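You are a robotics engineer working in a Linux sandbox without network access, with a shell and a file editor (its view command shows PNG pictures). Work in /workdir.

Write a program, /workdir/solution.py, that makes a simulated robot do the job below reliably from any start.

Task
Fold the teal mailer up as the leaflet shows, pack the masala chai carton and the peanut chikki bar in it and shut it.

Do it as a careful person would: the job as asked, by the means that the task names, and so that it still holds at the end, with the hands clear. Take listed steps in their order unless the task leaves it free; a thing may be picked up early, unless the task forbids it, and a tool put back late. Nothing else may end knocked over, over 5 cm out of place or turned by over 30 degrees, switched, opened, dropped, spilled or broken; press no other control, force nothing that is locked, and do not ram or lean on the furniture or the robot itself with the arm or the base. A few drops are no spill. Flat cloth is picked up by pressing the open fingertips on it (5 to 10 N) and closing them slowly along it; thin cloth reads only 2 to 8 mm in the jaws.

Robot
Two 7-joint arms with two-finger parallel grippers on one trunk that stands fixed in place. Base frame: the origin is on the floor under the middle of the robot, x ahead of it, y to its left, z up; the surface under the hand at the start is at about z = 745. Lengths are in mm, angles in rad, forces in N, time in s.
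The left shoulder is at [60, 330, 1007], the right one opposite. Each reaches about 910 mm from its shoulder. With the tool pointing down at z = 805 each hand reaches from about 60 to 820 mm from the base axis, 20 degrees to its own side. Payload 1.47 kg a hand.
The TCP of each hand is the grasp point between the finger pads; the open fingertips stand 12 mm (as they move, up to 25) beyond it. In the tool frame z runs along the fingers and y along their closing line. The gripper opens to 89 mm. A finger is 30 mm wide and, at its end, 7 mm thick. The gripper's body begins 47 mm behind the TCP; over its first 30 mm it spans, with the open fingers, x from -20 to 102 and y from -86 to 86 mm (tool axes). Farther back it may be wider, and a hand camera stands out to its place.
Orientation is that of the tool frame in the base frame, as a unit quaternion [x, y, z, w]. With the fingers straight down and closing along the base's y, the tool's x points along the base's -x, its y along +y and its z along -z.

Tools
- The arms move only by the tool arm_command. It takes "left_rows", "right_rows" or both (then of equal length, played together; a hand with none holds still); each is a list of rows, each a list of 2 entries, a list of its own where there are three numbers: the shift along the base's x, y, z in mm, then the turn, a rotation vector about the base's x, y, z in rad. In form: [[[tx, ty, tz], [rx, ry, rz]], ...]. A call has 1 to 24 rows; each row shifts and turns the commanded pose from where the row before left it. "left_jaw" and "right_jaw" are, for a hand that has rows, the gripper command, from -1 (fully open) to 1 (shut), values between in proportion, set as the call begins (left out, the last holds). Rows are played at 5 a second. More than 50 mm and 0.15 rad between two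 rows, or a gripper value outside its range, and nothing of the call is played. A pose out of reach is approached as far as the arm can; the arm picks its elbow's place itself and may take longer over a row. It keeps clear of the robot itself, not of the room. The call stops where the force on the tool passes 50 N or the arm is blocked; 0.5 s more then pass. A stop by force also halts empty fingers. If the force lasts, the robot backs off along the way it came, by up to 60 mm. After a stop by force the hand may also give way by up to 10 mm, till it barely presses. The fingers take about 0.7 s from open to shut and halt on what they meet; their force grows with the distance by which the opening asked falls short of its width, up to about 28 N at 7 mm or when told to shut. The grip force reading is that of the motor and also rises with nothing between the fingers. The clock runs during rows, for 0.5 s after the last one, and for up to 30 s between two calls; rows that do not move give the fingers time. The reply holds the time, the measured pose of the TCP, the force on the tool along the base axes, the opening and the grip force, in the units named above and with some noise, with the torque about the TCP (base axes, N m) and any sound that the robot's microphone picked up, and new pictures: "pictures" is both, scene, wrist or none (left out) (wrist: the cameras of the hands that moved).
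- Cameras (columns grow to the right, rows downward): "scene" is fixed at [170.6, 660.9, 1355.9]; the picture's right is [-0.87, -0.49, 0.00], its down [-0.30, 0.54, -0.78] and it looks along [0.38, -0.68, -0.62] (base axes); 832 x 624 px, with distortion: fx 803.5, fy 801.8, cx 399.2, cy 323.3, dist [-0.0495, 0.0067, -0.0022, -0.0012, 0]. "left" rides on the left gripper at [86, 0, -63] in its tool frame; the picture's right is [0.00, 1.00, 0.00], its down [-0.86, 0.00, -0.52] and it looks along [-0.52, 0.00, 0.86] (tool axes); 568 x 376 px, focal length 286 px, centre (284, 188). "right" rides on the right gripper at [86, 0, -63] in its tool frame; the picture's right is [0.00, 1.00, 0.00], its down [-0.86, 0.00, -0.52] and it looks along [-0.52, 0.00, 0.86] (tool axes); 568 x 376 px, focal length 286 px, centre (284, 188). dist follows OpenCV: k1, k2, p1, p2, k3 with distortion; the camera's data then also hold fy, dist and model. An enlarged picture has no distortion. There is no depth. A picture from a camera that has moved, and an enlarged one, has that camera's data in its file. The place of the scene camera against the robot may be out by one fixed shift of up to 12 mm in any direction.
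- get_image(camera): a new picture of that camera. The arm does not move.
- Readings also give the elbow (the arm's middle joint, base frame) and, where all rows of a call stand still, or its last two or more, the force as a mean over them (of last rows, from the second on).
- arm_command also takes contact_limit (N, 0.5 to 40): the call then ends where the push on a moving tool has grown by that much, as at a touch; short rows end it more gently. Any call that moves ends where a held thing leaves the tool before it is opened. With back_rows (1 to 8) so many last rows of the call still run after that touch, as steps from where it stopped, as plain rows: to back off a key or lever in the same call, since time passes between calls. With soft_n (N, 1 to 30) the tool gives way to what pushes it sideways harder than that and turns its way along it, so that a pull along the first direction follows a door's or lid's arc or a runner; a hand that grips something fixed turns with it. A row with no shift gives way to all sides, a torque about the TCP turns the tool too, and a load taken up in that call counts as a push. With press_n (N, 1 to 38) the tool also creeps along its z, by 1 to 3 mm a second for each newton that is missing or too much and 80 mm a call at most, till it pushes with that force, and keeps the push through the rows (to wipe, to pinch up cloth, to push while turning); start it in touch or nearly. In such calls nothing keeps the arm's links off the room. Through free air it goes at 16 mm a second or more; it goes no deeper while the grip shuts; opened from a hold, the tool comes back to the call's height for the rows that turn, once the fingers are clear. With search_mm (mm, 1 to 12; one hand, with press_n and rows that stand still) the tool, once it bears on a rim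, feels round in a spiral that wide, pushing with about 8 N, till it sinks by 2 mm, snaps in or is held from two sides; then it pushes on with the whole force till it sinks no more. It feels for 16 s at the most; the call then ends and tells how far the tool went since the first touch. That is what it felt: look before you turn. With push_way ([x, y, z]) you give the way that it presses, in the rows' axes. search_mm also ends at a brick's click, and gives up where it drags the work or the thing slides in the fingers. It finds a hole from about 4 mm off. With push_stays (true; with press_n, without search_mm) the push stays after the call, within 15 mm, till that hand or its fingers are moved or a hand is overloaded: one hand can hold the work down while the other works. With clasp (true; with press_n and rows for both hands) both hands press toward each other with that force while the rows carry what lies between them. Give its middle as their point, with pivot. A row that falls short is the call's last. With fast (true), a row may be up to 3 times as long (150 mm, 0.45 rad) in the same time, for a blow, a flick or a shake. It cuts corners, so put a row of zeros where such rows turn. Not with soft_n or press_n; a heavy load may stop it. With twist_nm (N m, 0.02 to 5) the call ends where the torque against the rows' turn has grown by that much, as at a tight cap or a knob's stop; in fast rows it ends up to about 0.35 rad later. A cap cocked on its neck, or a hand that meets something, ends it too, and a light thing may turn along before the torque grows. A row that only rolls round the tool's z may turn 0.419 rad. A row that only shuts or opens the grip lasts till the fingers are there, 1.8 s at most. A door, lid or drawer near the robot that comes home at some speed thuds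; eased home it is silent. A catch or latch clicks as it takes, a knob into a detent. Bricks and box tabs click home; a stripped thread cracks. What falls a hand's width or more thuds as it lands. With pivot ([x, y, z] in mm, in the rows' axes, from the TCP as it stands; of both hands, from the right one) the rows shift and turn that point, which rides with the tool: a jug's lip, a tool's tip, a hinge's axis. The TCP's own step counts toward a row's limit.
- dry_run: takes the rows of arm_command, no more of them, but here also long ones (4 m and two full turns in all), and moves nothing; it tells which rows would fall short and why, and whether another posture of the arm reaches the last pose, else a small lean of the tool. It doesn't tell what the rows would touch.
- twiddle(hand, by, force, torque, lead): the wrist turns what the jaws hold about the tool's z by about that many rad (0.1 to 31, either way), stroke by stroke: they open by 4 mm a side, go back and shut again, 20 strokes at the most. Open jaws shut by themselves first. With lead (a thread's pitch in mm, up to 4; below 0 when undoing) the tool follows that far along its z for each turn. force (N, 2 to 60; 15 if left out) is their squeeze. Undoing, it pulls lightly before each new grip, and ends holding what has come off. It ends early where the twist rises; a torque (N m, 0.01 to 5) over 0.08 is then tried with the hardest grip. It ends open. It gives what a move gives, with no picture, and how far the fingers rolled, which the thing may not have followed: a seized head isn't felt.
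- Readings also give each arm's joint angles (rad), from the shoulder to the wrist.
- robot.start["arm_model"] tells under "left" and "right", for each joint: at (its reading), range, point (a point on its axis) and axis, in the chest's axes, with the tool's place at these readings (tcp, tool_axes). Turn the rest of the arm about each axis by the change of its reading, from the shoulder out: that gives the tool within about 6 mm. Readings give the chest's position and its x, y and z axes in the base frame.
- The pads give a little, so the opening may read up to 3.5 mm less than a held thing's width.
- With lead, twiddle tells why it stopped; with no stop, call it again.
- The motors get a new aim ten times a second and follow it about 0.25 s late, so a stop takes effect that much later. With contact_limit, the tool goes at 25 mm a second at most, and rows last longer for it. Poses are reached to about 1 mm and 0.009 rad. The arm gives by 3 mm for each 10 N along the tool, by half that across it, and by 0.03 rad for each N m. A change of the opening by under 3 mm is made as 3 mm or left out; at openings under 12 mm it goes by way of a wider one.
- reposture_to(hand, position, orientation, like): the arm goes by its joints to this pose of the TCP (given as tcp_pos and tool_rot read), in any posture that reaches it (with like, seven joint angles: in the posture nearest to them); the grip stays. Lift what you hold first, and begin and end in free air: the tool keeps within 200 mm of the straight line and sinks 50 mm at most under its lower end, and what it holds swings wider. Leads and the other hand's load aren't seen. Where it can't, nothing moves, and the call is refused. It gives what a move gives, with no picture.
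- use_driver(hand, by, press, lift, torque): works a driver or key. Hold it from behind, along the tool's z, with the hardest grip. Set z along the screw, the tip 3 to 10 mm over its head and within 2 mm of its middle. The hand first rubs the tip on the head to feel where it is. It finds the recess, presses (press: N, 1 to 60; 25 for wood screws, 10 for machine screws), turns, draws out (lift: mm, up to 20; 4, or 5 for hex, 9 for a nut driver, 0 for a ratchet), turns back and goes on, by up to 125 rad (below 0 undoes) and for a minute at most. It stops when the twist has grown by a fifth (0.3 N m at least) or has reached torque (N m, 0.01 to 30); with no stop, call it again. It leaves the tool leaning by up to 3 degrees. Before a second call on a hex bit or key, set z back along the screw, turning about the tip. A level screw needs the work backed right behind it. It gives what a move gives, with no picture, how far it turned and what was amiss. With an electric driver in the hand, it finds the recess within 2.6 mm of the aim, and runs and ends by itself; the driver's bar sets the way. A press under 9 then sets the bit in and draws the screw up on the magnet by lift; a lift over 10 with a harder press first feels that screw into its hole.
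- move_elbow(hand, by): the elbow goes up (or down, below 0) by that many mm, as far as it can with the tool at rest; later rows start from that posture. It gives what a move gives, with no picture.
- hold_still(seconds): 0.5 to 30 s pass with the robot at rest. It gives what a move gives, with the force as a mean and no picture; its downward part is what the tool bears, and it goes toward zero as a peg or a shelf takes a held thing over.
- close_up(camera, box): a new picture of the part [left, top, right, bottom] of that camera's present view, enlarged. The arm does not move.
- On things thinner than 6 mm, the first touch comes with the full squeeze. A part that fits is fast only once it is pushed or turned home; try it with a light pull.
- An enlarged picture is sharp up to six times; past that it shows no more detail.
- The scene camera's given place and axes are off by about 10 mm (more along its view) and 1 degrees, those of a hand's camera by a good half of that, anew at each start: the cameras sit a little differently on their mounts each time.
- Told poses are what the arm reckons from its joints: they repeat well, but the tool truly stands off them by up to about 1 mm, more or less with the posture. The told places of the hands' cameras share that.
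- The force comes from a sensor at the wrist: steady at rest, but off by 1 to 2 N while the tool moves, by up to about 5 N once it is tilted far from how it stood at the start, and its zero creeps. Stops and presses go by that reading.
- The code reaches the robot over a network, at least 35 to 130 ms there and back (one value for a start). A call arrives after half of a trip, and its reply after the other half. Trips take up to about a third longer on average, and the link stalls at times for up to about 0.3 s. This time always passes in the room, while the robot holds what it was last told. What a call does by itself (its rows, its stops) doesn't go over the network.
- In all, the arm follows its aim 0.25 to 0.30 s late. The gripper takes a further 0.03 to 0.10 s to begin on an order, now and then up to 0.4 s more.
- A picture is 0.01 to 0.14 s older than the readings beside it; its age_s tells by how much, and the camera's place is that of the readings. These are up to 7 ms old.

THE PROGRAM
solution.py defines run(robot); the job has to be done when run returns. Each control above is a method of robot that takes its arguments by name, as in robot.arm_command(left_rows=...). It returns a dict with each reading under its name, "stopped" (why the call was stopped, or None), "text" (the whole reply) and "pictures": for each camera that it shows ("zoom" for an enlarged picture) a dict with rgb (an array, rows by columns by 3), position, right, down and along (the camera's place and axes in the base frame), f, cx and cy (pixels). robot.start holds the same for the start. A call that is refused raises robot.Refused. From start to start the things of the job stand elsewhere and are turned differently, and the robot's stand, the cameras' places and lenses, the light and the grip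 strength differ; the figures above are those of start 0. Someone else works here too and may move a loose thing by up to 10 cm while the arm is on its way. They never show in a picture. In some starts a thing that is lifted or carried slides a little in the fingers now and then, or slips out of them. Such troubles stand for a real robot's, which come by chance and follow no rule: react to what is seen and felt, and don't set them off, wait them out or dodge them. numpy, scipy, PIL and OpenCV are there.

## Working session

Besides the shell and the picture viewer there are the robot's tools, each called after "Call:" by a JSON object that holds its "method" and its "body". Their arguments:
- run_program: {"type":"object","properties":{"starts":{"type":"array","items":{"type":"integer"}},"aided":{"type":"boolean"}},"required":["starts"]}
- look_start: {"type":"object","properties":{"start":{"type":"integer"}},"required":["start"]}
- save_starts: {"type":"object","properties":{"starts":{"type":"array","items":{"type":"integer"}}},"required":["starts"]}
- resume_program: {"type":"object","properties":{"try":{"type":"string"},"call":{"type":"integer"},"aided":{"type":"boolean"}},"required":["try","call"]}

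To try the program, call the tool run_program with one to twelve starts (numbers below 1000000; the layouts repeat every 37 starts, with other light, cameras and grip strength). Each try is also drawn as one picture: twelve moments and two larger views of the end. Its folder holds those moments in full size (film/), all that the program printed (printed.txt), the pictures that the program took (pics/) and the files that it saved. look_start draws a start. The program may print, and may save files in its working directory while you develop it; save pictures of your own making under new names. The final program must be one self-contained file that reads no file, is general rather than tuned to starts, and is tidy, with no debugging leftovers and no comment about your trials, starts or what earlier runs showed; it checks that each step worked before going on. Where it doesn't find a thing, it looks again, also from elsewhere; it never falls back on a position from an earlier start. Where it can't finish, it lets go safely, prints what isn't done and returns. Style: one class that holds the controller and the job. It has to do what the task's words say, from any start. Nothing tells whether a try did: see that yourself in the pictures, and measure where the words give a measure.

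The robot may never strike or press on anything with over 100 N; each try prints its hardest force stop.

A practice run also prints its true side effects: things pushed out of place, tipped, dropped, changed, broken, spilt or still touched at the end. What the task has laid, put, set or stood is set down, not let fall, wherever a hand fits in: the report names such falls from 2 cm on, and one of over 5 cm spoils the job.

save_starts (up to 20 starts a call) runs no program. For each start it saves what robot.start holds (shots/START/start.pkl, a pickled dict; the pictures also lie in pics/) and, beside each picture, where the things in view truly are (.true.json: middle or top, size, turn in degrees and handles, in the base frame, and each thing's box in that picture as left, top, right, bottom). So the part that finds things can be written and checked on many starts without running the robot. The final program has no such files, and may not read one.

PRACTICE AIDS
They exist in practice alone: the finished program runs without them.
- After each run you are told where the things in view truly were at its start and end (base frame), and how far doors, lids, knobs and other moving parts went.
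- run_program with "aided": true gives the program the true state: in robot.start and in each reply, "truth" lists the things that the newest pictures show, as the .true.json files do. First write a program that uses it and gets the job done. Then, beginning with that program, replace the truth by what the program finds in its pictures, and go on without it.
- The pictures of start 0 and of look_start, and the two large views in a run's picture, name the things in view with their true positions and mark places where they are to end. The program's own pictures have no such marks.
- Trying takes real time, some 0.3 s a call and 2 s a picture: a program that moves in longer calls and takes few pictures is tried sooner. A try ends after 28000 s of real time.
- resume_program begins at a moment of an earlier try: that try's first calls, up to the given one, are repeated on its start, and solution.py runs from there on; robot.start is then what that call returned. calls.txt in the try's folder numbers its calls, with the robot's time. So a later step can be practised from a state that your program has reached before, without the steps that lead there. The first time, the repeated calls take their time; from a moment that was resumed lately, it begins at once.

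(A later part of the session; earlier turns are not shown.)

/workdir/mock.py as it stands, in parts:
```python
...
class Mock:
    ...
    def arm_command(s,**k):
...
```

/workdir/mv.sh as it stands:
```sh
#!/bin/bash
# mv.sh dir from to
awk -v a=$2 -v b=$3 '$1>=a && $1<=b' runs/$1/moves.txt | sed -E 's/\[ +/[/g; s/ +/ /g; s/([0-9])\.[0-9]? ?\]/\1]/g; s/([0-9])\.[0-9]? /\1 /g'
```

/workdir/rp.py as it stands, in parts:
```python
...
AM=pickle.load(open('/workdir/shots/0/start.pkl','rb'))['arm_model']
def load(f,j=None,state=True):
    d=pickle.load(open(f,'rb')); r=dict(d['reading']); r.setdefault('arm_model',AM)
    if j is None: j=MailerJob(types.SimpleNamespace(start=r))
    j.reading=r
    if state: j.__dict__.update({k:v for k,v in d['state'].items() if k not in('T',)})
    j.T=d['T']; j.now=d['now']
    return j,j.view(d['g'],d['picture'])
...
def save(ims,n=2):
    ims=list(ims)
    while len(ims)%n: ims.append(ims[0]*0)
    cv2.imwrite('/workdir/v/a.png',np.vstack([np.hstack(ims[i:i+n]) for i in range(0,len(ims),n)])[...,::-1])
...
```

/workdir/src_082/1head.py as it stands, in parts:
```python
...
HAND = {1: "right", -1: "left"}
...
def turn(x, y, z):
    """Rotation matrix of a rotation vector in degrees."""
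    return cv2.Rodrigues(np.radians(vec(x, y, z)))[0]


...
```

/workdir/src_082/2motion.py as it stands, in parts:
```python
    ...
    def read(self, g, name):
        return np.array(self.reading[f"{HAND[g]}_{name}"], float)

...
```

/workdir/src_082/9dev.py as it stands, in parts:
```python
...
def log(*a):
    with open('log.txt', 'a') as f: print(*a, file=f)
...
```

```bash
cd /workdir && ./mv.sh 083_start1015 56 71; ./mv.sh 083_start1015 130 140; ./mv.sh 083_start1015 249 258; ./mv.sh 083_start1015 282 288; awk '($1>=131 && $1<=139)||($1>=249&&$1<=255)||($1>=282&&$1<=287)' runs/083_start1015/q.txt | sed -E 's/ +/ /g'
```

```text
56 95 release 862 r[158 9 3] F[-2 -4 33] w0 l[45 -57 23] F[1 -1 0] w30.0
57 96 release 863 r[158 9 3] F[-3 -4 32] w0 l[82 -56 88] F[1 -1 0] w30.0
58 98 park 773 r[158 9 3] F[-2 -3 31] w0 l[137 -66 235] F[0 0 -0] w0.0
59 100 repose 350 r[158 9 3] F[-3 -3 31] w0 l[136 -66 234] F[0 0 -0] w0.0
62 104 fold_back 936 r[159 10 3] F[-2 -3 32] w0 l[100 240 16] F[1 -1 0] w0.0
63 107 fold_back 938 r[159 10 3] F[-2 -3 31] w0 l[94 149 114] F[1 -0 -0] w0.0
64 109 fold_back 941 r[159 10 3] F[-2 -3 31] w0 l[91 12 106] F[1 -0 1] w0.0
65 115 fold_back 943 r[160 11 3] F[-0 -3 33] w0 l[62 24 35] F[-7 -3 24] w0.0
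66 120 fold_back 943 r[160 11 3] F[-0 -3 33] w0 l[61 22 29] F[-1 -1 10] w0.0
67 121 fold_back 943 r[160 11 3] F[-0 -3 33] w0 l[61 22 29] F[-1 -1 9] w0.0
68 126 fold_back 945 r[160 11 3] F[-0 -3 33] w0 l[200 -0 139] F[0 -0 0] w0.0
69 128 park 773 r[160 11 3] F[-0 -4 34] w0 l[138 -66 234] F[-0 0 0] w0.0
70 130 repose 350 r[160 11 3] F[-0 -3 33] w0 l[137 -67 235] F[0 0 0] w0.0
131 259 raise_side 1031 r[234 -2 139] F[-1 0 0] w0 l[45 -56 23] F[1 -1 0] w2.9
132 261 raise_side 1032 r[238 -3 28] F[-1 -0 0] w0 l[50 -56 47] F[2 -1 0] w2.9
133 264 raise_side 1033 r[199 -3 42] F[-0 -0 -0] w0 l[45 -56 23] F[0 -0 1] w3.1
134 266 raise_side 1035 r[128 -2 107] F[0 -0 0] w0 l[45 -56 23] F[1 -0 0] w2.9
135 267 raise_side 1037 r[144 -3 99] F[-0 0 0] w46 l[45 -56 23] F[0 -1 0] w2.9
136 270 raise_side 1038 r[76 0 67] F[4 0 7] w46 l[46 -56 22] F[-2 -1 2] w3.1
137 271 raise_side 1040 r[75 12 61] F[20 -0 43] w46 l[48 -56 22] F[-5 -0 0] w3.1
138 272 lock_side 1047 r[74 14 60] F[-0 -0 2] w37 l[49 -54 23] F[0 0 0] w3.1
140 274 let_go 1339 r[75 13 60] F[-0 -0 1] w49 l[49 -55 22] F[1 -0 -0] w2.9
249 461 carry 1220 r[35 -2 81] F[0 0 -0] w42 l[136 -66 235] F[0 0 0] w0.0
251 465 carry 1220 r[33 -1 27] F[-0 -0 -0] w42 l[136 -66 235] F[0 0 0] w0.0
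252 468 carry 1220 r[33 -0 14] F[-0 0 -0] w42 l[136 -66 235] F[0 0 0] w0.0
254 469 carry 1220 r[32 -0 15] F[-0 0 -0] w42 l[136 -66 235] F[0 0 0] w0.0
255 471 let_go 1341 r[32 -0 15] F[-0 0 -0] w42 l[136 -71 254] F[0 0 0] w0.0
256 471 park 773 r[32 -0 15] F[-0 0 -0] w42 l[137 -67 234] F[0 0 0] w0.0
257 473 carry 1220 r[32 -1 245] F[-0 0 -0] w42 l[138 -67 234] F[0 0 0] w0.0
258 479 carry 1220 r[209 99 209] F[-0 0 -0] w42 l[137 -67 234] F[0 0 0] w0.0
282 523 carry 1220 r[38 -3 83] F[-0 0 -0] w42 l[137 -68 234] F[0 0 0] w0.0
284 527 carry 1220 r[36 -2 28] F[-0 0 -0] w42 l[137 -68 234] F[0 0 0] w0.0
285 532 carry 1220 r[35 -1 8] F[-0 0 0] w42 l[137 -68 234] F[0 0 0] w0.0
286 533 unload 1232 r[36 -1 9] F[-0 0 0] w50 l[137 -68 234] F[0 0 0] w0.0
287 534 pack 1280 r[35 11 129] F[-0 0 -0] w50 l[137 -68 234] F[0 0 0] w0.0
131 raise_side 1031 [ 1.6 -0.7 -1.6 2.3 -0.2 0.9 -3.1] [ 123. -510. 1235.] [ 0.9 0.2 -0.3 2.5 1.4 0.4 -2. ] [ 132. 259. 1287.]
132 raise_side 1032 [ 1.7 -1.3 -1.8 2.2 -0.7 0.9 -3. ] [ 146. -607. 1072.] [ 0.9 0.1 -0.3 2.5 1.5 0.5 -2.3] [ 122. 281. 1294.]
133 raise_side 1033 [ 1.7 -1.3 -1.8 2.3 -0.7 0.9 -2.9] [ 156. -606. 1064.] [ 0.9 0.2 -0.2 2.5 1.4 0.4 -2. ] [ 132. 259. 1287.]
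134 raise_side 1035 [ 1.9 -1. -1.6 2.3 -0.7 0.9 -2.5] [ 193. -548. 1160.] [ 0.9 0.2 -0.2 2.5 1.4 0.4 -2. ] [ 132. 259. 1287.]
135 raise_side 1037 [ 1.9 -1. -1.6 2.3 -0.8 0.9 -2.5] [ 190. -547. 1165.] [ 0.9 0.2 -0.2 2.5 1.4 0.4 -2. ] [ 132. 259. 1287.]
136 raise_side 1038 [ 2.4 -0.8 -1.8 2.2 -0.8 0.9 -2.2] [ 244. -441. 1213.] [ 0.9 0.2 -0.2 2.5 1.4 0.4 -2. ] [ 132. 259. 1287.]
137 raise_side 1040 [ 2.4 -0.7 -1.8 2.2 -0.9 0.9 -2.1] [ 245. -425. 1220.] [ 0.9 0.2 -0.2 2.5 1.4 0.4 -2. ] [ 132. 260. 1287.]
138 lock_side 1047 [ 2.4 -0.7 -1.8 2.2 -0.9 0.8 -2.1] [ 243. -427. 1221.] [ 0.9 0.2 -0.2 2.5 1.4 0.4 -2. ] [ 131. 260. 1287.]
249 carry 1220 [ 0.3 0.3 0.3 2.1 -0.1 0.8 -2.6] [ 175. -276. 1276.] [ 0.5 -0.4 0.1 2.4 -0.1 1.1 -2. ] [ -11. 365. 1294.]
251 carry 1220 [ 0.3 0.4 0.3 2.1 -0.2 0.7 -2.6] [ 203. -266. 1260.] [ 0.5 -0.4 0.1 2.4 -0.1 1.1 -2. ] [ -10. 365. 1294.]
252 carry 1220 [ 0.3 0.4 0.3 2.1 -0.2 0.7 -2.6] [ 210. -265. 1256.] [ 0.5 -0.4 0.1 2.4 -0.1 1.1 -2. ] [ -10. 365. 1294.]
254 carry 1220 [ 0.3 0.4 0.3 2.1 -0.2 0.7 -2.6] [ 210. -264. 1256.] [ 0.5 -0.4 0.1 2.4 -0.1 1.1 -2. ] [ -10. 365. 1294.]
255 let_go 1341 [ 0.3 0.4 0.3 2.1 -0.2 0.7 -2.6] [ 210. -264. 1256.] [ 0.6 -0.5 0.1 2.4 -0.1 1.1 -2. ] [ -16. 369. 1292.]
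282 carry 1220 [ 0.3 0.3 0.3 2.1 -0.1 0.8 -2.6] [ 174. -278. 1277.] [ 0.6 -0.5 0.1 2.4 -0.1 1. -2. ] [ -13. 367. 1293.]
284 carry 1220 [ 0.3 0.4 0.3 2.1 -0.2 0.7 -2.6] [ 203. -268. 1261.] [ 0.6 -0.5 0.1 2.4 -0.1 1. -2. ] [ -13. 367. 1293.]
285 carry 1220 [ 0.3 0.4 0.3 2.1 -0.2 0.6 -2.6] [ 214. -264. 1253.] [ 0.6 -0.5 0.1 2.4 -0.1 1. -2. ] [ -13. 367. 1293.]
286 unload 1232 [ 0.3 0.4 0.3 2.1 -0.2 0.6 -2.6] [ 213. -264. 1254.] [ 0.6 -0.5 0.1 2.4 -0.1 1. -2. ] [ -13. 367. 1293.]
287 pack 1280 [ 0.2 0.2 0.4 2. -0.1 0.9 -2.7] [ 167. -283. 1281.] [ 0.6 -0.5 0.1 2.4 -0.1 1. -2. ] [ -13. 367. 1293.]
```

```bash
cd /workdir && ls runs/083_start1015/pics | grep scene; python3 - <<'E'
import cv2,glob,numpy as np
P=sorted(glob.glob('runs/083_start1015/pics/*scene.png'))
print(P)
cv2.imwrite('v/a.png',np.hstack([cv2.imread(p) for p in P[-2:]]))
E
```

```text
000_scene.json
000_scene.png
170_scene.json
170_scene.png
293_scene.json
293_scene.png
['runs/083_start1015/pics/000_scene.png', 'runs/083_start1015/pics/170_scene.png', 'runs/083_start1015/pics/293_scene.png']
```

View /workdir/v/a.png

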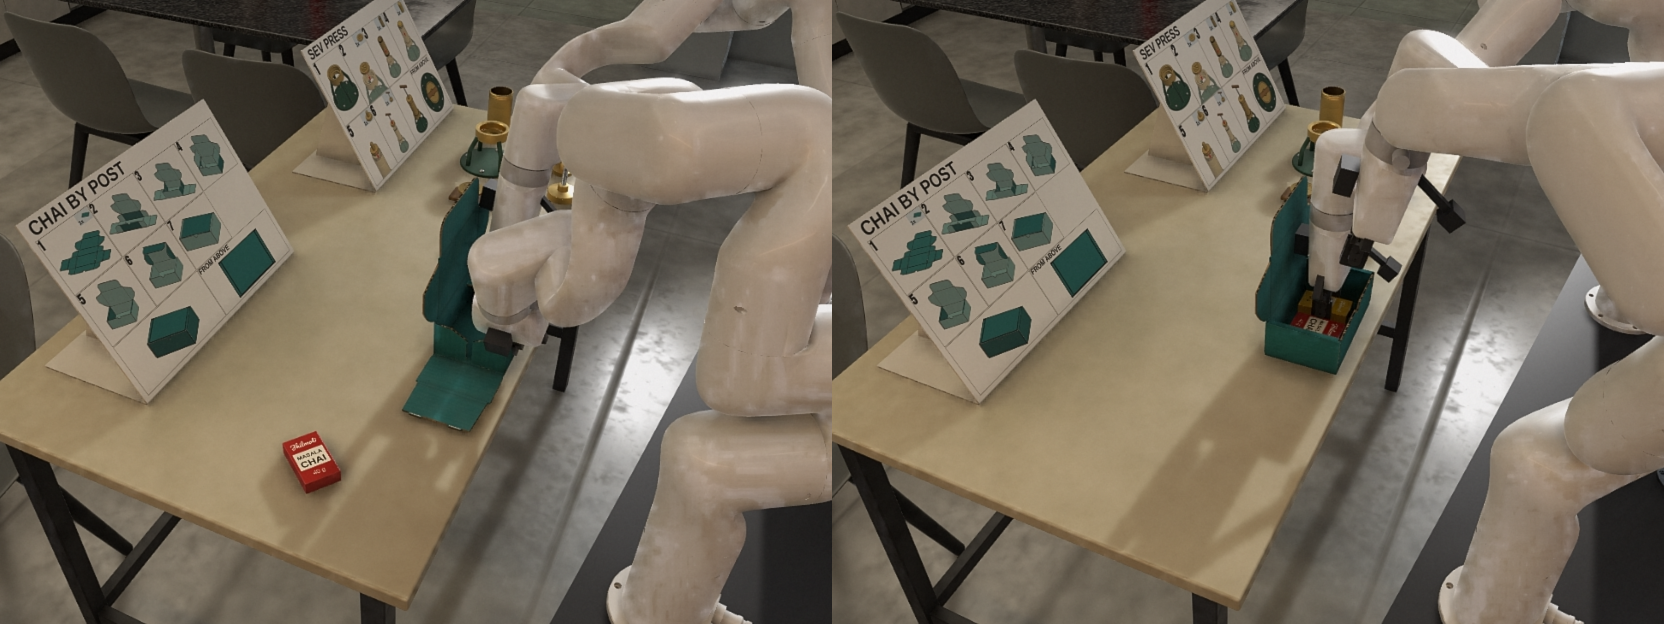

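```bash
cd /workdir && awk '($1>=118 && $1<=131)||($1>=152&&$1<=160)' runs/083_start1015/q.txt | sed -E 's/ +/ /g'; python3 - <<'E'
import glob,re,numpy as np
rows=[]
for d in sorted(glob.glob('runs/0[67]*')+glob.glob('runs/08*')):
    try: M=open(d+'/moves.txt').read().split('\n'); Q={l.split()[0]:l for l in open(d+'/q.txt')}; L=open(d+'/log.txt').read()
    except: continue
    for i,l in enumerate(M[:-2]):
        if ' raise_side ' in l and ' lock_side ' in M[i+1]:
            n=l.split()[0]; a=[np.array(x.split(),float) for x in re.findall(r'\[([^]]*)\]',l)]; q=[np.array(x.split(),float) for x in re.findall(r'\[([^]]*)\]',Q[n])]
            w=[float(x) for x in re.findall(r' w([-0-9.]+)',l)]
            k=0 if w[0]>20 else 1
            pl=[m for m in re.finditer(r'look (\d+) . ok \S+ \[[^]]*\] \[([^]]*)\]',L) if int(m[1])<int(n)]
            if not pl: continue
            rows.append((q[2*k][2],d[5:],n,'rl'[k],a[2*k].round(),a[2*k+1].round(),q[2*k],np.array(pl[-1][2].split(),float).round()))
rows.sort(key=lambda r:r[0])
print(len(rows))
for r in rows[:22]+rows[-4:]: print(*r[1:])
E
```

```text
118 release 868 [ 0.5 -0.4 -0. 2.4 -0.1 1. -2.5] [ -8. -370. 1294.] [0.3 0.1 0.3 2.4 0.8 0.5 1.6] [ 132. 292. 1293.]
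119 park 773 [ 0.5 -0.4 -0. 2.4 -0.1 1. -2.5] [ -8. -370. 1294.] [ 0.3 -0.5 0.3 2.4 0. 1. 1.8] [ -29. 340. 1291.]
120 repose 350 [ 0.5 -0.4 -0. 2.4 -0.1 1. -2.5] [ -8. -370. 1294.] [ 0.7 -0.4 -0. 2.4 -0.2 1. -2. ] [ 1. 382. 1294.]
122 pinch 850 [ 0.5 -0.4 -0. 2.4 -0.1 1. -2.5] [ -8. -370. 1294.] [ 0.9 0.2 -0.3 2.5 1.4 0.4 -2. ] [ 131. 259. 1287.]
123 pinch 853 [ 0.5 -0.4 -0. 2.4 -0.1 1. -2.5] [ -8. -370. 1294.] [ 0.9 0.2 -0.3 2.5 1.4 0.4 -2. ] [ 132. 259. 1287.]
125 straighten_back 1000 [ 2.2 -1.1 -1.7 1.9 -0.5 0.9 -2.7] [ 259. -506. 1140.] [ 0.9 0.2 -0.3 2.5 1.4 0.4 -2. ] [ 132. 259. 1287.]
126 straighten_back 1002 [ 2.1 -1. -1.7 2.1 -0.5 0.8 -2.6] [ 235. -524. 1150.] [ 0.9 0.2 -0.3 2.5 1.4 0.4 -2. ] [ 132. 258. 1287.]
127 straighten_back 1003 [ 1.7 -0.8 -1.5 2.3 -0.6 1. -2.6] [ 147. -530. 1210.] [ 0.9 0.2 -0.3 2.5 1.4 0.4 -2. ] [ 132. 259. 1287.]
128 park 773 [ 1.4 -0.6 -0.8 2.4 -0.6 1.2 -2. ] [ 76. -479. 1264.] [ 0.9 0.2 -0.3 2.5 1.4 0.4 -2. ] [ 132. 259. 1287.]
129 repose 350 [ 0.5 -0.4 -0. 2.4 -0.1 1. -2.4] [ -7. -370. 1294.] [ 0.9 0.2 -0.3 2.5 1.4 0.4 -2. ] [ 132. 259. 1287.]
131 raise_side 1031 [ 1.6 -0.7 -1.6 2.3 -0.2 0.9 -3.1] [ 123. -510. 1235.] [ 0.9 0.2 -0.3 2.5 1.4 0.4 -2. ] [ 132. 259. 1287.]
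152 pinch 850 [ 0.5 -0.4 -0. 2.4 -0.1 1. -2.5] [ -6. -372. 1294.] [ 0.9 0.2 -0.3 2.5 1.4 0.4 -2. ] [ 128. 263. 1289.]
153 pinch 853 [ 0.5 -0.4 -0. 2.4 -0.1 1. -2.5] [ -6. -372. 1294.] [ 0.9 0.2 -0.3 2.5 1.4 0.4 -2. ] [ 129. 262. 1288.]
155 raise_side 1027 [ 1.8 -0.5 -1.6 2.3 -0. 0.8 -3.1] [ 140. -467. 1259.] [ 0.9 0.2 -0.3 2.5 1.4 0.4 -2. ] [ 129. 262. 1288.]
156 raise_side 1028 [ 2.3 -0.6 -1.9 2.3 -0.5 0.6 -2.6] [ 222. -436. 1233.] [ 0.9 0.2 -0.3 2.5 1.4 0.4 -2. ] [ 129. 262. 1288.]
157 raise_side 1040 [ 2.7 -0.5 -2.1 2.1 -0.6 0.8 -2.3] [ 234. -358. 1247.] [ 0.9 0.2 -0.3 2.5 1.4 0.4 -2. ] [ 129. 262. 1288.]
158 lock_side 1047 [ 2.7 -0.5 -2.1 2.2 -0.7 0.8 -2.3] [ 238. -360. 1244.] [ 0.9 0.2 -0.3 2.5 1.4 0.4 -2. ] [ 130. 262. 1288.]
159 lock_side 1047 [ 2.7 -0.6 -2.2 2.2 -0.7 0.8 -2.2] [ 243. -361. 1240.] [ 0.9 0.2 -0.3 2.5 1.4 0.4 -2. ] [ 129. 262. 1288.]
160 lock_side 1047 [ 2.8 -0.6 -2.2 2.2 -0.7 0.8 -2.2] [ 248. -360. 1236.] [ 0.9 0.2 -0.3 2.5 1.4 0.4 -2. ] [ 129. 262. 1288.]
114
060_start11 167 r [73. -3. 38.] [-0. -0.  3.] [ 2.7 -0.5 -2.1  2.2 -0.6  0.8 -1.9] [475.  -6. 257.]
065_start14 146 l [72. -3. 39.] [ 1. -0.  3.] [ 3.  -1.  -2.1  1.6 -0.9  1.1 -2. ] [ 512. -120.  263.]
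065_start21 137 r [72. -4. 38.] [-0. -1.  3.] [ 3.  -0.9 -2.1  1.7 -0.9  1.1 -2. ] [516.  98. 273.]
065_start21 196 l [72. -3. 41.] [-1. -0.  3.] [ 2.4 -0.6 -2.1  2.2 -0.7  0.8 -2.3] [519.  98. 271.]
065_start6 143 l [72. -3. 40.] [ 0. -1.  2.] [ 3.1 -0.9 -2.1  1.8 -0.9  1.1 -1.9] [ 456. -144.  267.]
070_start38 167 r [73. -2. 39.] [-0. -1.  3.] [ 2.7 -0.6 -2.1  2.1 -0.7  0.8 -2. ] [476.   4. 264.]
070_start44 169 l [73. -2. 40.] [1. 0. 2.] [ 2.7 -0.6 -2.1  2.  -0.7  0.9 -2. ] [512.  -1. 277.]
070_start50 168 l [73. -3. 38.] [ 0. -0.  2.] [ 2.8 -0.5 -2.1  2.1 -0.6  0.8 -1.9] [484.  -3. 283.]
074_start54 168 l [73. -3. 39.] [ 0. -0.  2.] [ 2.7 -0.6 -2.1  2.1 -0.7  0.9 -2. ] [502.  -1. 278.]
074_start59 171 l [73. -3. 39.] [ 0. -0.  2.] [ 2.8 -0.5 -2.1  2.2 -0.6  0.8 -1.9] [444. -27. 280.]
074_start65 167 r [72. -3. 39.] [ 0. -1.  3.] [ 2.6 -0.6 -2.1  2.1 -0.7  0.9 -2. ] [527. -57. 256.]
074_start68 137 r [72. -4. 40.] [-1.  0.  2.] [ 2.9 -0.9 -2.1  1.8 -0.9  1.1 -2. ] [522.  74. 270.]
077_start100 137 l [72. -3. 38.] [0. 0. 2.] [ 3.  -0.9 -2.1  1.7 -0.8  1.  -1.9] [527. -91. 273.]
077_start102 167 r [73. -3. 39.] [-1. -0.  2.] [ 2.6 -0.7 -2.1  2.  -0.8  0.9 -2. ] [530. -44. 260.]
077_start48 168 r [73. -2. 40.] [0. 0. 2.] [ 2.6 -0.5 -2.1  2.2 -0.6  0.8 -1.9] [479. -26. 256.]
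077_start69 167 r [73. -4. 39.] [0. 1. 3.] [ 2.6 -0.6 -2.1  2.1 -0.7  0.9 -2. ] [523. -37. 256.]
077_start70 139 l [71. -2. 39.] [0. 0. 3.] [ 3.  -0.8 -2.1  1.9 -0.8  1.  -1.9] [ 442. -126.  263.]
077_start71 167 l [73. -3. 39.] [ 1. -0.  2.] [ 2.7 -0.6 -2.1  2.1 -0.7  0.8 -1.9] [493.  10. 280.]
083_start1015 157 r [73. -3. 40.] [-1. -1.  2.] [ 2.7 -0.5 -2.1  2.1 -0.6  0.8 -2.3] [462.  -2. 278.]
060_start21 156 r [73. -4. 39.] [-0. -1.  3.] [ 3.  -0.9 -2.   1.7 -0.9  1.1 -2. ] [506. 100. 277.]
060_start5 175 l [73. -3. 39.] [ 0. -0.  2.] [ 2.6 -0.5 -2.   2.3 -0.6  0.8 -2. ] [458.  20. -80.]
065_start27 228 l [73. -2. 38.] [ 0. -0.  2.] [ 2.6 -0.4 -2.   2.4 -0.5  0.7 -2. ] [434.  19. -79.]
077_start56 137 l [74. -3. 40.] [0. 0. 3.] [ 0.1  0.9  0.9  1.5 -0.8  1.1 -2.2] [ 531. -150.  260.]
077_start92 137 l [73. -4. 39.] [ 0. -0.  2.] [ 0.1  0.9  0.9  1.6 -0.8  1.1 -2.1] [ 494. -159.  259.]
083_start1018 137 l [74. -3. 40.] [ 0. -0.  2.] [ 0.1  0.9  0.9  1.5 -0.8  1.1 -2.2] [ 528. -150.  260.]
060_start19 135 l [74. -3. 39.] [0. 0. 2.] [-0.1  1.1  1.1  1.5 -1.   1.2 -2.1] [ 534. -118.  261.]
```

```bash
cd /workdir && cat > solution.py <<'E'
import numpy as np
def run(robot):
    r=robot.arm_command(left_rows=[[[25,30,10],[0,0,0]]]*6)
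    r=robot.arm_command(left_rows=[[[0,0,0],[0,0,-0.15]]]*11)
    r=robot.arm_command(left_rows=[[[0,0,-8],[-0.1,0,0]]]*8,pictures='wrist')
    print(r['left_tcp_pos'],r['right_tcp_pos'])
    robot.close_up(camera='scene',box=[380,80,680,380])
E
```

```text
(no output)
```

Call:
{"method": "resume_program", "body": {"try": "083_start1015", "call": 252}}

```text
start 1015: the program ran to its end; ended at 475 s after 4 calls; force stops 3, the hardest at 56 N; side effects: gift chikki is still touched; gift tea is still touched; picture: runs/084_start1015/film.png
truly, at the start (base frame, mm): teal mailer middle [515.0, 84.0, 746.0], turned -106.0 degrees; masala chai carton middle [527.0, 375.0, 755.0], turned -120.0 degrees; teal mailer inside top [518.0, 83.0, 748.0], turned -106.0 degrees; peanut chikki bar middle [600.0, -195.0, 753.0], turned -76.0 degrees; teal mailer right wall top middle [472.0, -70.0, 746.0], turned to 0.0 degrees (shut 90.0, open 0.0); teal mailer right inner wall middle [463.0, -103.0, 746.0], turned to 0.0 degrees (shut 90.0, open 0.0); teal mailer right outer wall middle [481.0, -37.0, 746.0], turned to -0.0 degrees (shut 90.0, open 0.0); teal mailer right front ear middle [400.0, -4.0, 746.0], turned to -0.0 degrees (shut 90.0, open 0.0); teal mailer right back ear middle [567.0, -50.0, 746.0], turned to 0.0 degrees (shut 90.0, open 0.0); teal mailer left front ear middle [462.0, 218.0, 746.0], turned to -0.0 degrees (shut 90.0, open 0.0); teal mailer front wall middle [430.0, 107.0, 746.0], turned to 0.0 degrees (shut 90.0, open 0.0); teal mailer back wall middle [600.0, 60.0, 746.0], turned to -0.0 degrees (shut 90.0, open 0.0); teal mailer right lid wing middle [655.0, -64.0, 746.0], turned to 0.0 degrees (shut 90.0, open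 0.0); teal mailer left wall top middle [557.0, 238.0, 746.0], turned to 0.0 degrees (shut 90.0, open 0.0); teal mailer left outer wall middle [548.0, 204.0, 746.0], turned to -0.0 degrees (shut 90.0, open 0.0); teal mailer left inner wall middle [567.0, 271.0, 746.0], turned to 0.0 degrees (shut 90.0, open 0.0)
truly, at the end (base frame, mm): teal mailer middle [465.0, -5.0, 746.0], turned -80.0 degrees; masala chai carton middle [459.0, 18.0, 758.0], turned 100.0 degrees; teal mailer inside top [469.0, -5.0, 748.0], turned -80.0 degrees; peanut chikki bar middle [472.0, -38.0, 765.0], turned 100.0 degrees; teal mailer right inner wall middle [480.0, -91.0, 779.0], turned to 93.5 degrees (shut 90.0, open 0.0); teal mailer right outer wall middle [481.0, -98.0, 778.0], turned to 89.6 degrees (shut 90.0, open 0.0); teal mailer right wall top middle [481.0, -94.0, 810.0], turned to 85.8 degrees (shut 90.0, open 0.0); teal mailer back wall middle [521.0, 4.0, 778.0], turned to 89.4 degrees (shut 90.0, open 0.0); teal mailer right front ear middle [450.0, -100.0, 777.0], turned to 89.5 degrees (shut 90.0, open 0.0); teal mailer front wall middle [410.0, -15.0, 778.0], turned to 90.1 degrees (shut 90.0, open 0.0); teal mailer lid middle [523.0, 5.0, 864.0], turned to -0.9 degrees (shut 90.0, open 0.0); teal mailer left inner wall middle [451.0, 80.0, 779.0], turned to 93.9 degrees (shut 90.0, open 0.0); teal mailer left wall top middle [450.0, 84.0, 810.0], turned to 85.4 degrees (shut 90.0, open 0.0); teal mailer left outer wall middle [449.0, 87.0, 778.0], turned to 89.6 degrees (shut 90.0, open 0.0); teal mailer left lid wing middle [505.0, 108.0, 865.0], turned to -0.2 degrees (shut 90.0, open 0.0); teal mailer tuck flap middle [526.0, 5.0, 947.0], turned to -1.2 degrees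 (shut 90.0, open 0.0)
truly, parts that move: teal mailer right wall top turns from 90 (shut) to 0 (open) degrees: 0 at the start, -0.1 to 99.2 on the way, 85.8 at the end; teal mailer right inner wall turns from 90 (shut) to 0 (open) degrees: 0 at the start, 0 to 108.8 on the way, 93.5 at the end; teal mailer right outer wall turns from 90 (shut) to 0 (open) degrees: -0 at the start, -0.3 to 90.4 on the way, 89.6 at the end; teal mailer right front ear turns from 90 (shut) to 0 (open) degrees: -0 at the start, -21.2 to 162.2 on the way, 89.5 at the end; teal mailer right back ear turns from 90 (shut) to 0 (open) degrees: 0 at the start, -62.6 to 159.3 on the way, 89.5 at the end; teal mailer left front ear turns from 90 (shut) to 0 (open) degrees: -0 at the start, -21.2 to 160.4 on the way, 89.5 at the end; teal mailer front wall turns from 90 (shut) to 0 (open) degrees: 0 at the start, 0 to 144.1 on the way, 90.1 at the end; teal mailer back wall turns from 90 (shut) to 0 (open) degrees: -0 at the start, -0 to 157.5 on the way, 89.4 at the end
[369.3, 115.1, 960.5] [471.4, -38.0, 783.8]
```

```bash
cd /workdir && ls runs/084_start1015/pics | tail; tail -5 runs/084_start1015/calls.txt; python3 - <<'E'
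import cv2,glob,numpy as np
P=sorted(glob.glob('runs/084_start1015/pics/*.png'))[-2:]
I=[cv2.imread(p) for p in P]; I=[cv2.resize(i,None,fx=620/i.shape[0],fy=620/i.shape[0]) for i in I]
cv2.imwrite('v/a.png',np.hstack(I))
E
```

```text
297_left.json
297_left.png
298_zoom.json
298_zoom.png
252 468.5 s arm_command
253 469.2 s arm_command
254 472.8 s arm_command
255 474.6 s arm_command
256 474.7 s close_up
```

View /workdir/v/a.png

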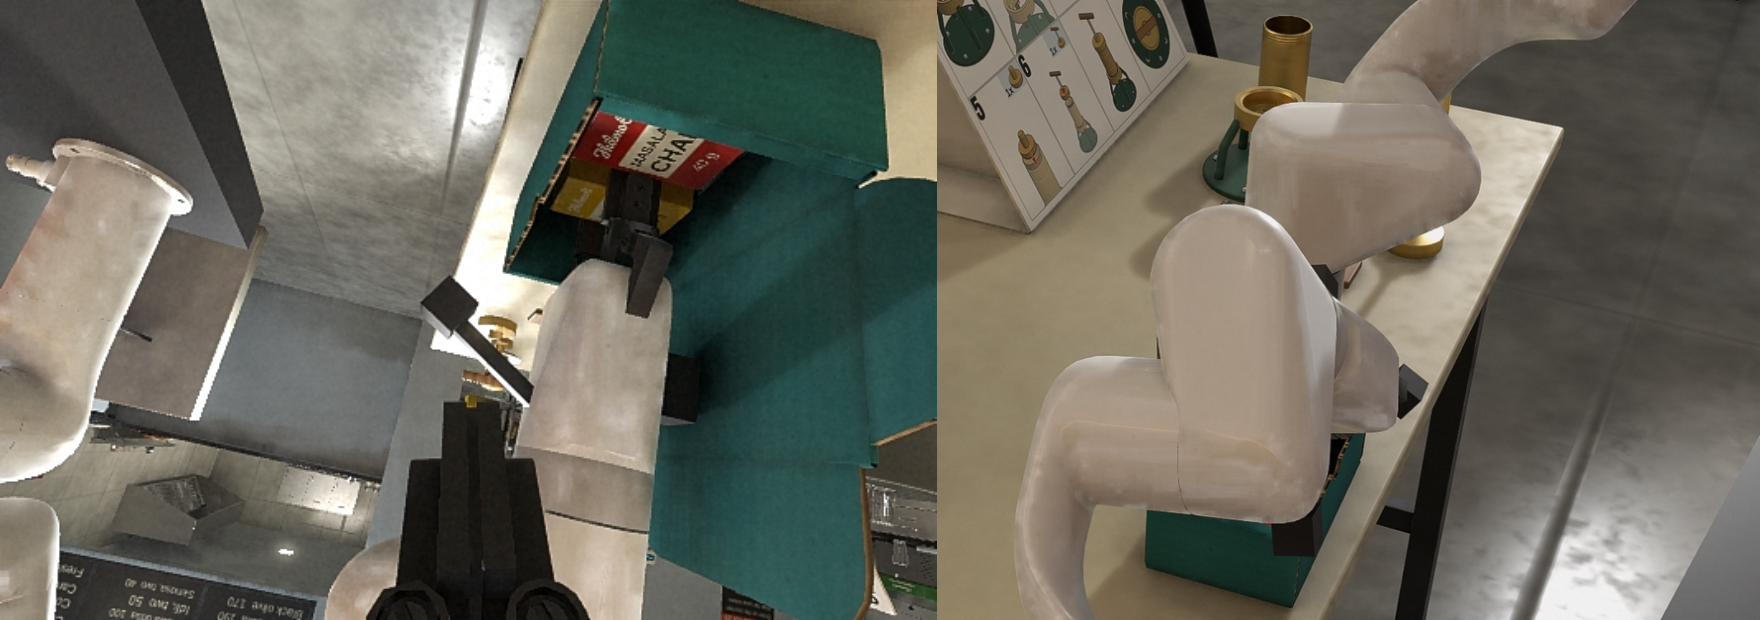

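```bash
cd /workdir && cat > solution.py <<'E'
import numpy as np
def run(robot):
    def go(tag,**k):
        r=robot.arm_command(**k)
        x=[l[:150] for l in r['text'].split('\n') if not l.startswith(('clock','left_','right_','chest','stops so far'))]
        print(tag,r['right_tcp_pos'],r['right_wrist_force'],r['right_opening'],r['right_grasp_force'],r['left_tcp_pos'],r['left_wrist_force'],x); return r
    Z=[[0,0,0],[0,0,0]]
    s=robot.start; print(s['right_tcp_pos'],s['left_tcp_pos'],s['right_joint angles'],s['left_joint angles'],[l for l in s['text'].split('\n') if not l.startswith(('left_','right_','chest'))])
    go('still',right_rows=[Z]*2)
    go('still',right_rows=[Z]*2)
    go('up',right_rows=[[[0,0,4],[0,0,0]]]*4)
    go('down',right_rows=[[[0,0,-1.2],[0,0,0]]]*12,contact_limit=4)
    for i in range(4): go('down',right_rows=[[[0,0,-1.2],[0,0,0]]]*2,contact_limit=4)
E
```

```text
(no output)
```

Call:
{"method": "resume_program", "body": {"try": "083_start1015", "call": 252}}

```text
start 1015: the program ran to its end; ended at 480 s after 8 calls; force stops 2, the hardest at 50 N; side effects: gift chikki is still touched; picture: runs/085_start1015/film.png
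truly, at the start (base frame, mm): teal mailer middle [515.0, 84.0, 746.0], turned -106.0 degrees; masala chai carton middle [527.0, 375.0, 755.0], turned -120.0 degrees; teal mailer inside top [518.0, 83.0, 748.0], turned -106.0 degrees; peanut chikki bar middle [600.0, -195.0, 753.0], turned -76.0 degrees; teal mailer right wall top middle [472.0, -70.0, 746.0], turned to 0.0 degrees (shut 90.0, open 0.0); teal mailer right inner wall middle [463.0, -103.0, 746.0], turned to 0.0 degrees (shut 90.0, open 0.0); teal mailer right outer wall middle [481.0, -37.0, 746.0], turned to -0.0 degrees (shut 90.0, open 0.0); teal mailer right front ear middle [400.0, -4.0, 746.0], turned to -0.0 degrees (shut 90.0, open 0.0); teal mailer right back ear middle [567.0, -50.0, 746.0], turned to 0.0 degrees (shut 90.0, open 0.0); teal mailer left front ear middle [462.0, 218.0, 746.0], turned to -0.0 degrees (shut 90.0, open 0.0); teal mailer front wall middle [430.0, 107.0, 746.0], turned to 0.0 degrees (shut 90.0, open 0.0); teal mailer back wall middle [600.0, 60.0, 746.0], turned to -0.0 degrees (shut 90.0, open 0.0); teal mailer right lid wing middle [655.0, -64.0, 746.0], turned to 0.0 degrees (shut 90.0, open 0.0); teal mailer left wall top middle [557.0, 238.0, 746.0], turned to 0.0 degrees (shut 90.0, open 0.0); teal mailer left outer wall middle [548.0, 204.0, 746.0], turned to -0.0 degrees (shut 90.0, open 0.0); teal mailer left inner wall middle [567.0, 271.0, 746.0], turned to 0.0 degrees (shut 90.0, open 0.0)
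truly, at the end (base frame, mm): teal mailer middle [465.0, -5.0, 746.0], turned -80.0 degrees; masala chai carton middle [460.0, 18.0, 758.0], turned 100.0 degrees; teal mailer inside top [469.0, -4.0, 748.0], turned -80.0 degrees; peanut chikki bar middle [471.0, -37.0, 765.0], turned 101.0 degrees; teal mailer right inner wall middle [480.0, -90.0, 779.0], turned to 93.5 degrees (shut 90.0, open 0.0); teal mailer right outer wall middle [481.0, -97.0, 778.0], turned to 89.6 degrees (shut 90.0, open 0.0); teal mailer right wall top middle [481.0, -94.0, 810.0], turned to 85.8 degrees (shut 90.0, open 0.0); teal mailer front wall middle [410.0, -15.0, 778.0], turned to 90.1 degrees (shut 90.0, open 0.0); teal mailer right front ear middle [450.0, -99.0, 777.0], turned to 89.5 degrees (shut 90.0, open 0.0); teal mailer back wall middle [521.0, 5.0, 778.0], turned to 89.5 degrees (shut 90.0, open 0.0); teal mailer right back ear middle [512.0, -88.0, 777.0], turned to 89.5 degrees (shut 90.0, open 0.0); teal mailer lid middle [523.0, 5.0, 864.0], turned to -0.9 degrees (shut 90.0, open 0.0); teal mailer left inner wall middle [451.0, 80.0, 779.0], turned to 93.9 degrees (shut 90.0, open 0.0); teal mailer right lid wing middle [541.0, -99.0, 865.0], turned to 0.9 degrees (shut 90.0, open 0.0); teal mailer left wall top middle [450.0, 84.0, 810.0], turned to 85.4 degrees (shut 90.0, open 0.0); teal mailer left outer wall middle [450.0, 87.0, 778.0], turned to 89.6 degrees (shut 90.0, open 0.0)
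truly, parts that move: teal mailer right wall top turns from 90 (shut) to 0 (open) degrees: 0 at the start, 0 to 85.8 on the way, 85.8 at the end; teal mailer right inner wall turns from 90 (shut) to 0 (open) degrees: 0 at the start, 0 to 93.5 on the way, 93.5 at the end; teal mailer right outer wall turns from 90 (shut) to 0 (open) degrees: -0 at the start, -0 to 89.6 on the way, 89.6 at the end; teal mailer right front ear turns from 90 (shut) to 0 (open) degrees: -0 at the start, -0 to 89.5 on the way, 89.5 at the end; teal mailer right back ear turns from 90 (shut) to 0 (open) degrees: 0 at the start, 0 to 89.5 on the way, 89.5 at the end; teal mailer left front ear turns from 90 (shut) to 0 (open) degrees: -0 at the start, -0 to -0 on the way, -0 at the end; teal mailer front wall turns from 90 (shut) to 0 (open) degrees: 0 at the start, 0 to 90.1 on the way, 90.1 at the end; teal mailer back wall turns from 90 (shut) to 0 (open) degrees: -0 at the start, -0 to 89.5 on the way, 89.5 at the end
[471.5, -38.7, 783.5] [370.5, 115.2, 1004.0] [0.312, 0.41, 0.307, 2.103, -0.188, 0.653, -2.573] [0.548, -0.443, 0.124, 2.4, -0.117, 1.051, -1.997] ['clock: 468.5', "right joints allow a turn about the tool's z of: [6.283, -1.047]", 'stops so far: 2, the hardest at 56 N', 'stopped in row 15 (right hand): the force on the tool passed its limit at 50 N (the readings are from after the stop); the commanded pose is now the measured one']
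still [471.2, -37.5, 784.1] [0.1, 1.1, -0.2] 42.0 17.2 [370.6, 115.4, 1003.9] [0.8, -0.2, 0.4] ["right joints allow a turn about the tool's z of: [6.283, -1.047]", 'stopped in row 1 (right hand): the force on the tool passed its limit at 50 N (the readings are from after the stop); the commanded pose is now the me']
still [471.3, -37.5, 784.0] [0.0, 0.3, -0.5] 42.0 16.8 [370.6, 115.4, 1003.9] [0.8, -0.4, 0.5] ["right joints allow a turn about the tool's z of: [6.283, -1.047]"]
up [471.2, -38.1, 799.9] [-0.1, 0.4, -0.7] 42.0 16.7 [370.6, 115.4, 1003.9] [0.7, -0.4, 0.4] ["right joints allow a turn about the tool's z of: [6.283, -1.047]"]
down [471.3, -37.6, 785.1] [0.0, 0.3, -0.5] 42.0 16.9 [370.6, 115.4, 1003.9] [0.8, -0.4, 0.4] ["right joints allow a turn about the tool's z of: [6.283, -1.047]"]
down [471.7, -37.4, 784.0] [0.2, 0.8, 1.5] 42.0 16.8 [370.6, 115.4, 1003.9] [0.8, -0.4, 0.5] ["right joints allow a turn about the tool's z of: [6.283, -1.047]"]
down [471.1, -37.8, 783.5] [-0.1, 0.3, 0.2] 42.0 16.7 [370.6, 115.4, 1004.0] [0.8, -0.2, 0.5] ["right joints allow a turn about the tool's z of: [6.283, -1.047]", "stopped in row 2 (right hand): the force on the tool changed by as much as was asked; the commanded pose now lies on the row's line, as far along as t"]
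down [470.9, -37.5, 783.5] [-0.6, 0.1, -0.1] 42.0 16.4 [370.6, 115.5, 1003.9] [1.0, -0.3, 0.2] ["right joints allow a turn about the tool's z of: [6.283, -1.047]", "stopped in row 2 (right hand): the force on the tool changed by as much as was asked; the commanded pose now lies on the row's line, as far along as t"]
down [470.6, -37.6, 783.5] [-0.4, 0.2, 0.5] 42.0 16.3 [370.6, 115.4, 1003.9] [0.8, -0.3, 0.3] ["right joints allow a turn about the tool's z of: [6.283, -1.047]", "stopped in row 2 (right hand): the force on the tool changed by as much as was asked; the commanded pose now lies on the row's line, as far along as t"]
```

```bash
cd /workdir && cat > body.py <<'E'
from rp import *
from scipy.optimize import least_squares
def frames(g,q,chest=(0,0,1007)):
    m=AM[HAND[g]]; axes,origin,H=np.eye(3),np.zeros(3),[]
    for p,a,c in zip(m['point'],m['axis'],np.degrees(q-m['at'])):
        p,a=axes@p+origin,axes@a; H.append((p+chest,a)); s=turn(*a*c); axes,origin=s@axes,s@(origin-p)+p
    return H,axes@m['tcp']+origin+chest,axes@np.transpose(m['tool_axes'])
def balls(g,q,chest=(0,0,1007),opening=0):
    H,tcp,T=frames(g,q,chest); (p4,a4),(p5,a5),(p6,a6),(p7,a7)=H[3:]
    w=p5+a5*((p6-p5)@a5); f=a5*np.sign((w-p4)@a5); z=T[:,2]; k=tcp+z*((w-tcp)@z); s=a6*SIDE[g]
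    C=[('j6',w-s*5,w+s*62,40),('j7',k-z*-0,k+z*110,40),('web',w,k,38),('tube',w+s*70,w+s*62-f*90,26),('tube',w+s*62-f*90,w-f*150,30),('fore',w-f*150,w-f*230,40),('fore',w-f*230,p4,45),
       ('body',tcp-z*150+T[:,1]*10,tcp-z*85+T[:,1]*22,36),('body',tcp-z*150-T[:,1]*10,tcp-z*85-T[:,1]*22,36),('cam',tcp+T@(92,0,-72),tcp+T@(40,0,-110),16),('box',tcp+T@(-40,-10,-115),tcp+T@(-40,10,-115),18),
       ('link',tcp+T@(0,opening/2+22,-35),tcp+T@(0,45,-70),16),('link',tcp+T@(0,-opening/2-22,-35),tcp+T@(0,-45,-70),16)]
    N=[];P=[];R=[]
    for n,a,b,r in C:
        c=max(2,int(np.linalg.norm(a-b)/12)); P+=list(np.linspace(a,b,c)); R+=[r]*c; N+=[n]*c
    return N,np.array(P),np.array(R)
SIDE={1:1,-1:-1}
def gap(qr,ql,wr=0,wl=0):
    N,P,R=balls(1,qr,opening=wr); n,p,r=balls(-1,ql,opening=wl)
    D=np.linalg.norm(P[:,None]-p,axis=2)-R[:,None]-r; i,k=np.unravel_index(D.argmin(),D.shape)
    return D[i,k],N[i],n[k],(P[i]-p[k])/np.linalg.norm(P[i]-p[k])
def overlay(pic,reading):
    im=pic['rgb'].copy(); A=np.array([pic[k] for k in('right','down','along')])
    for g in HAND:
        N,P,R=balls(g,np.array(reading[HAND[g]+'_joint angles']),reading['chest position'],reading[HAND[g]+'_opening']); m=np.zeros(im.shape[:2],np.uint8)
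        for p,r in zip((P-pic['position'])@A.T,R):
            if p[2]>120: cv2.circle(m,(int(pic['f']*p[0]/p[2]+pic['cx']),int(pic['f']*p[1]/p[2]+pic['cy'])),int(pic['f']*r/p[2]),1,-1)
        cv2.drawContours(im,cv2.findContours(m,cv2.RETR_LIST,cv2.CHAIN_APPROX_NONE)[0],-1,(255,0,255) if g>0 else (0,0,255),1)
    return im
E
python3 - <<'E'
from body import *
for g in HAND: print(np.array(AM[HAND[g]]['point']).round().tolist(),np.array(AM[HAND[g]]['axis']).round(1).tolist(),AM[HAND[g]]['range'])
S=[pickle.load(open(f,'rb')) for f in sorted(glob.glob('shots/*/start.pkl'))[:2]]
save([overlay(s['pictures']['scene'],s) for s in S])
E
```

```text
[[60.0, -330.0, 0.0], [60.0, -330.0, 0.0], [37.0, -344.0, 292.0], [82.0, -318.0, 297.0], [386.0, -141.0, 285.0], [386.0, -141.0, 285.0], [451.0, -103.0, 188.0]] [[0.0, 0.0, 1.0], [-0.5, 0.9, 0.0], [-0.1, -0.0, 1.0], [-0.5, 0.9, 0.0], [0.8, 0.5, -0.3], [-0.5, 0.9, -0.0], [-0.0, -0.0, -1.0]] [[-3.05433, 3.05433], [-2.02458, 2.05949], [-3.05433, 3.05433], [-0.05236, 3.15905], [-3.05433, 3.05433], [-1.65806, 3.10669], [-3.05433, 3.05433]]
[[60.0, 330.0, 0.0], [60.0, 330.0, 0.0], [-35.0, 433.0, 257.0], [10.0, 418.0, 280.0], [330.0, 272.0, 293.0], [330.0, 272.0, 293.0], [397.0, 238.0, 196.0]] [[0.0, 0.0, -1.0], [0.7, 0.7, 0.0], [0.3, -0.4, -0.9], [0.4, 0.9, -0.2], [-0.9, 0.4, 0.2], [0.5, 0.9, -0.0], [0.0, 0.0, 1.0]] [[-3.05433, 3.05433], [-2.02458, 2.05949], [-3.05433, 3.05433], [-0.05236, 3.15905], [-3.05433, 3.05433], [-1.65806, 3.10669], [-3.05433, 3.05433]]
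```

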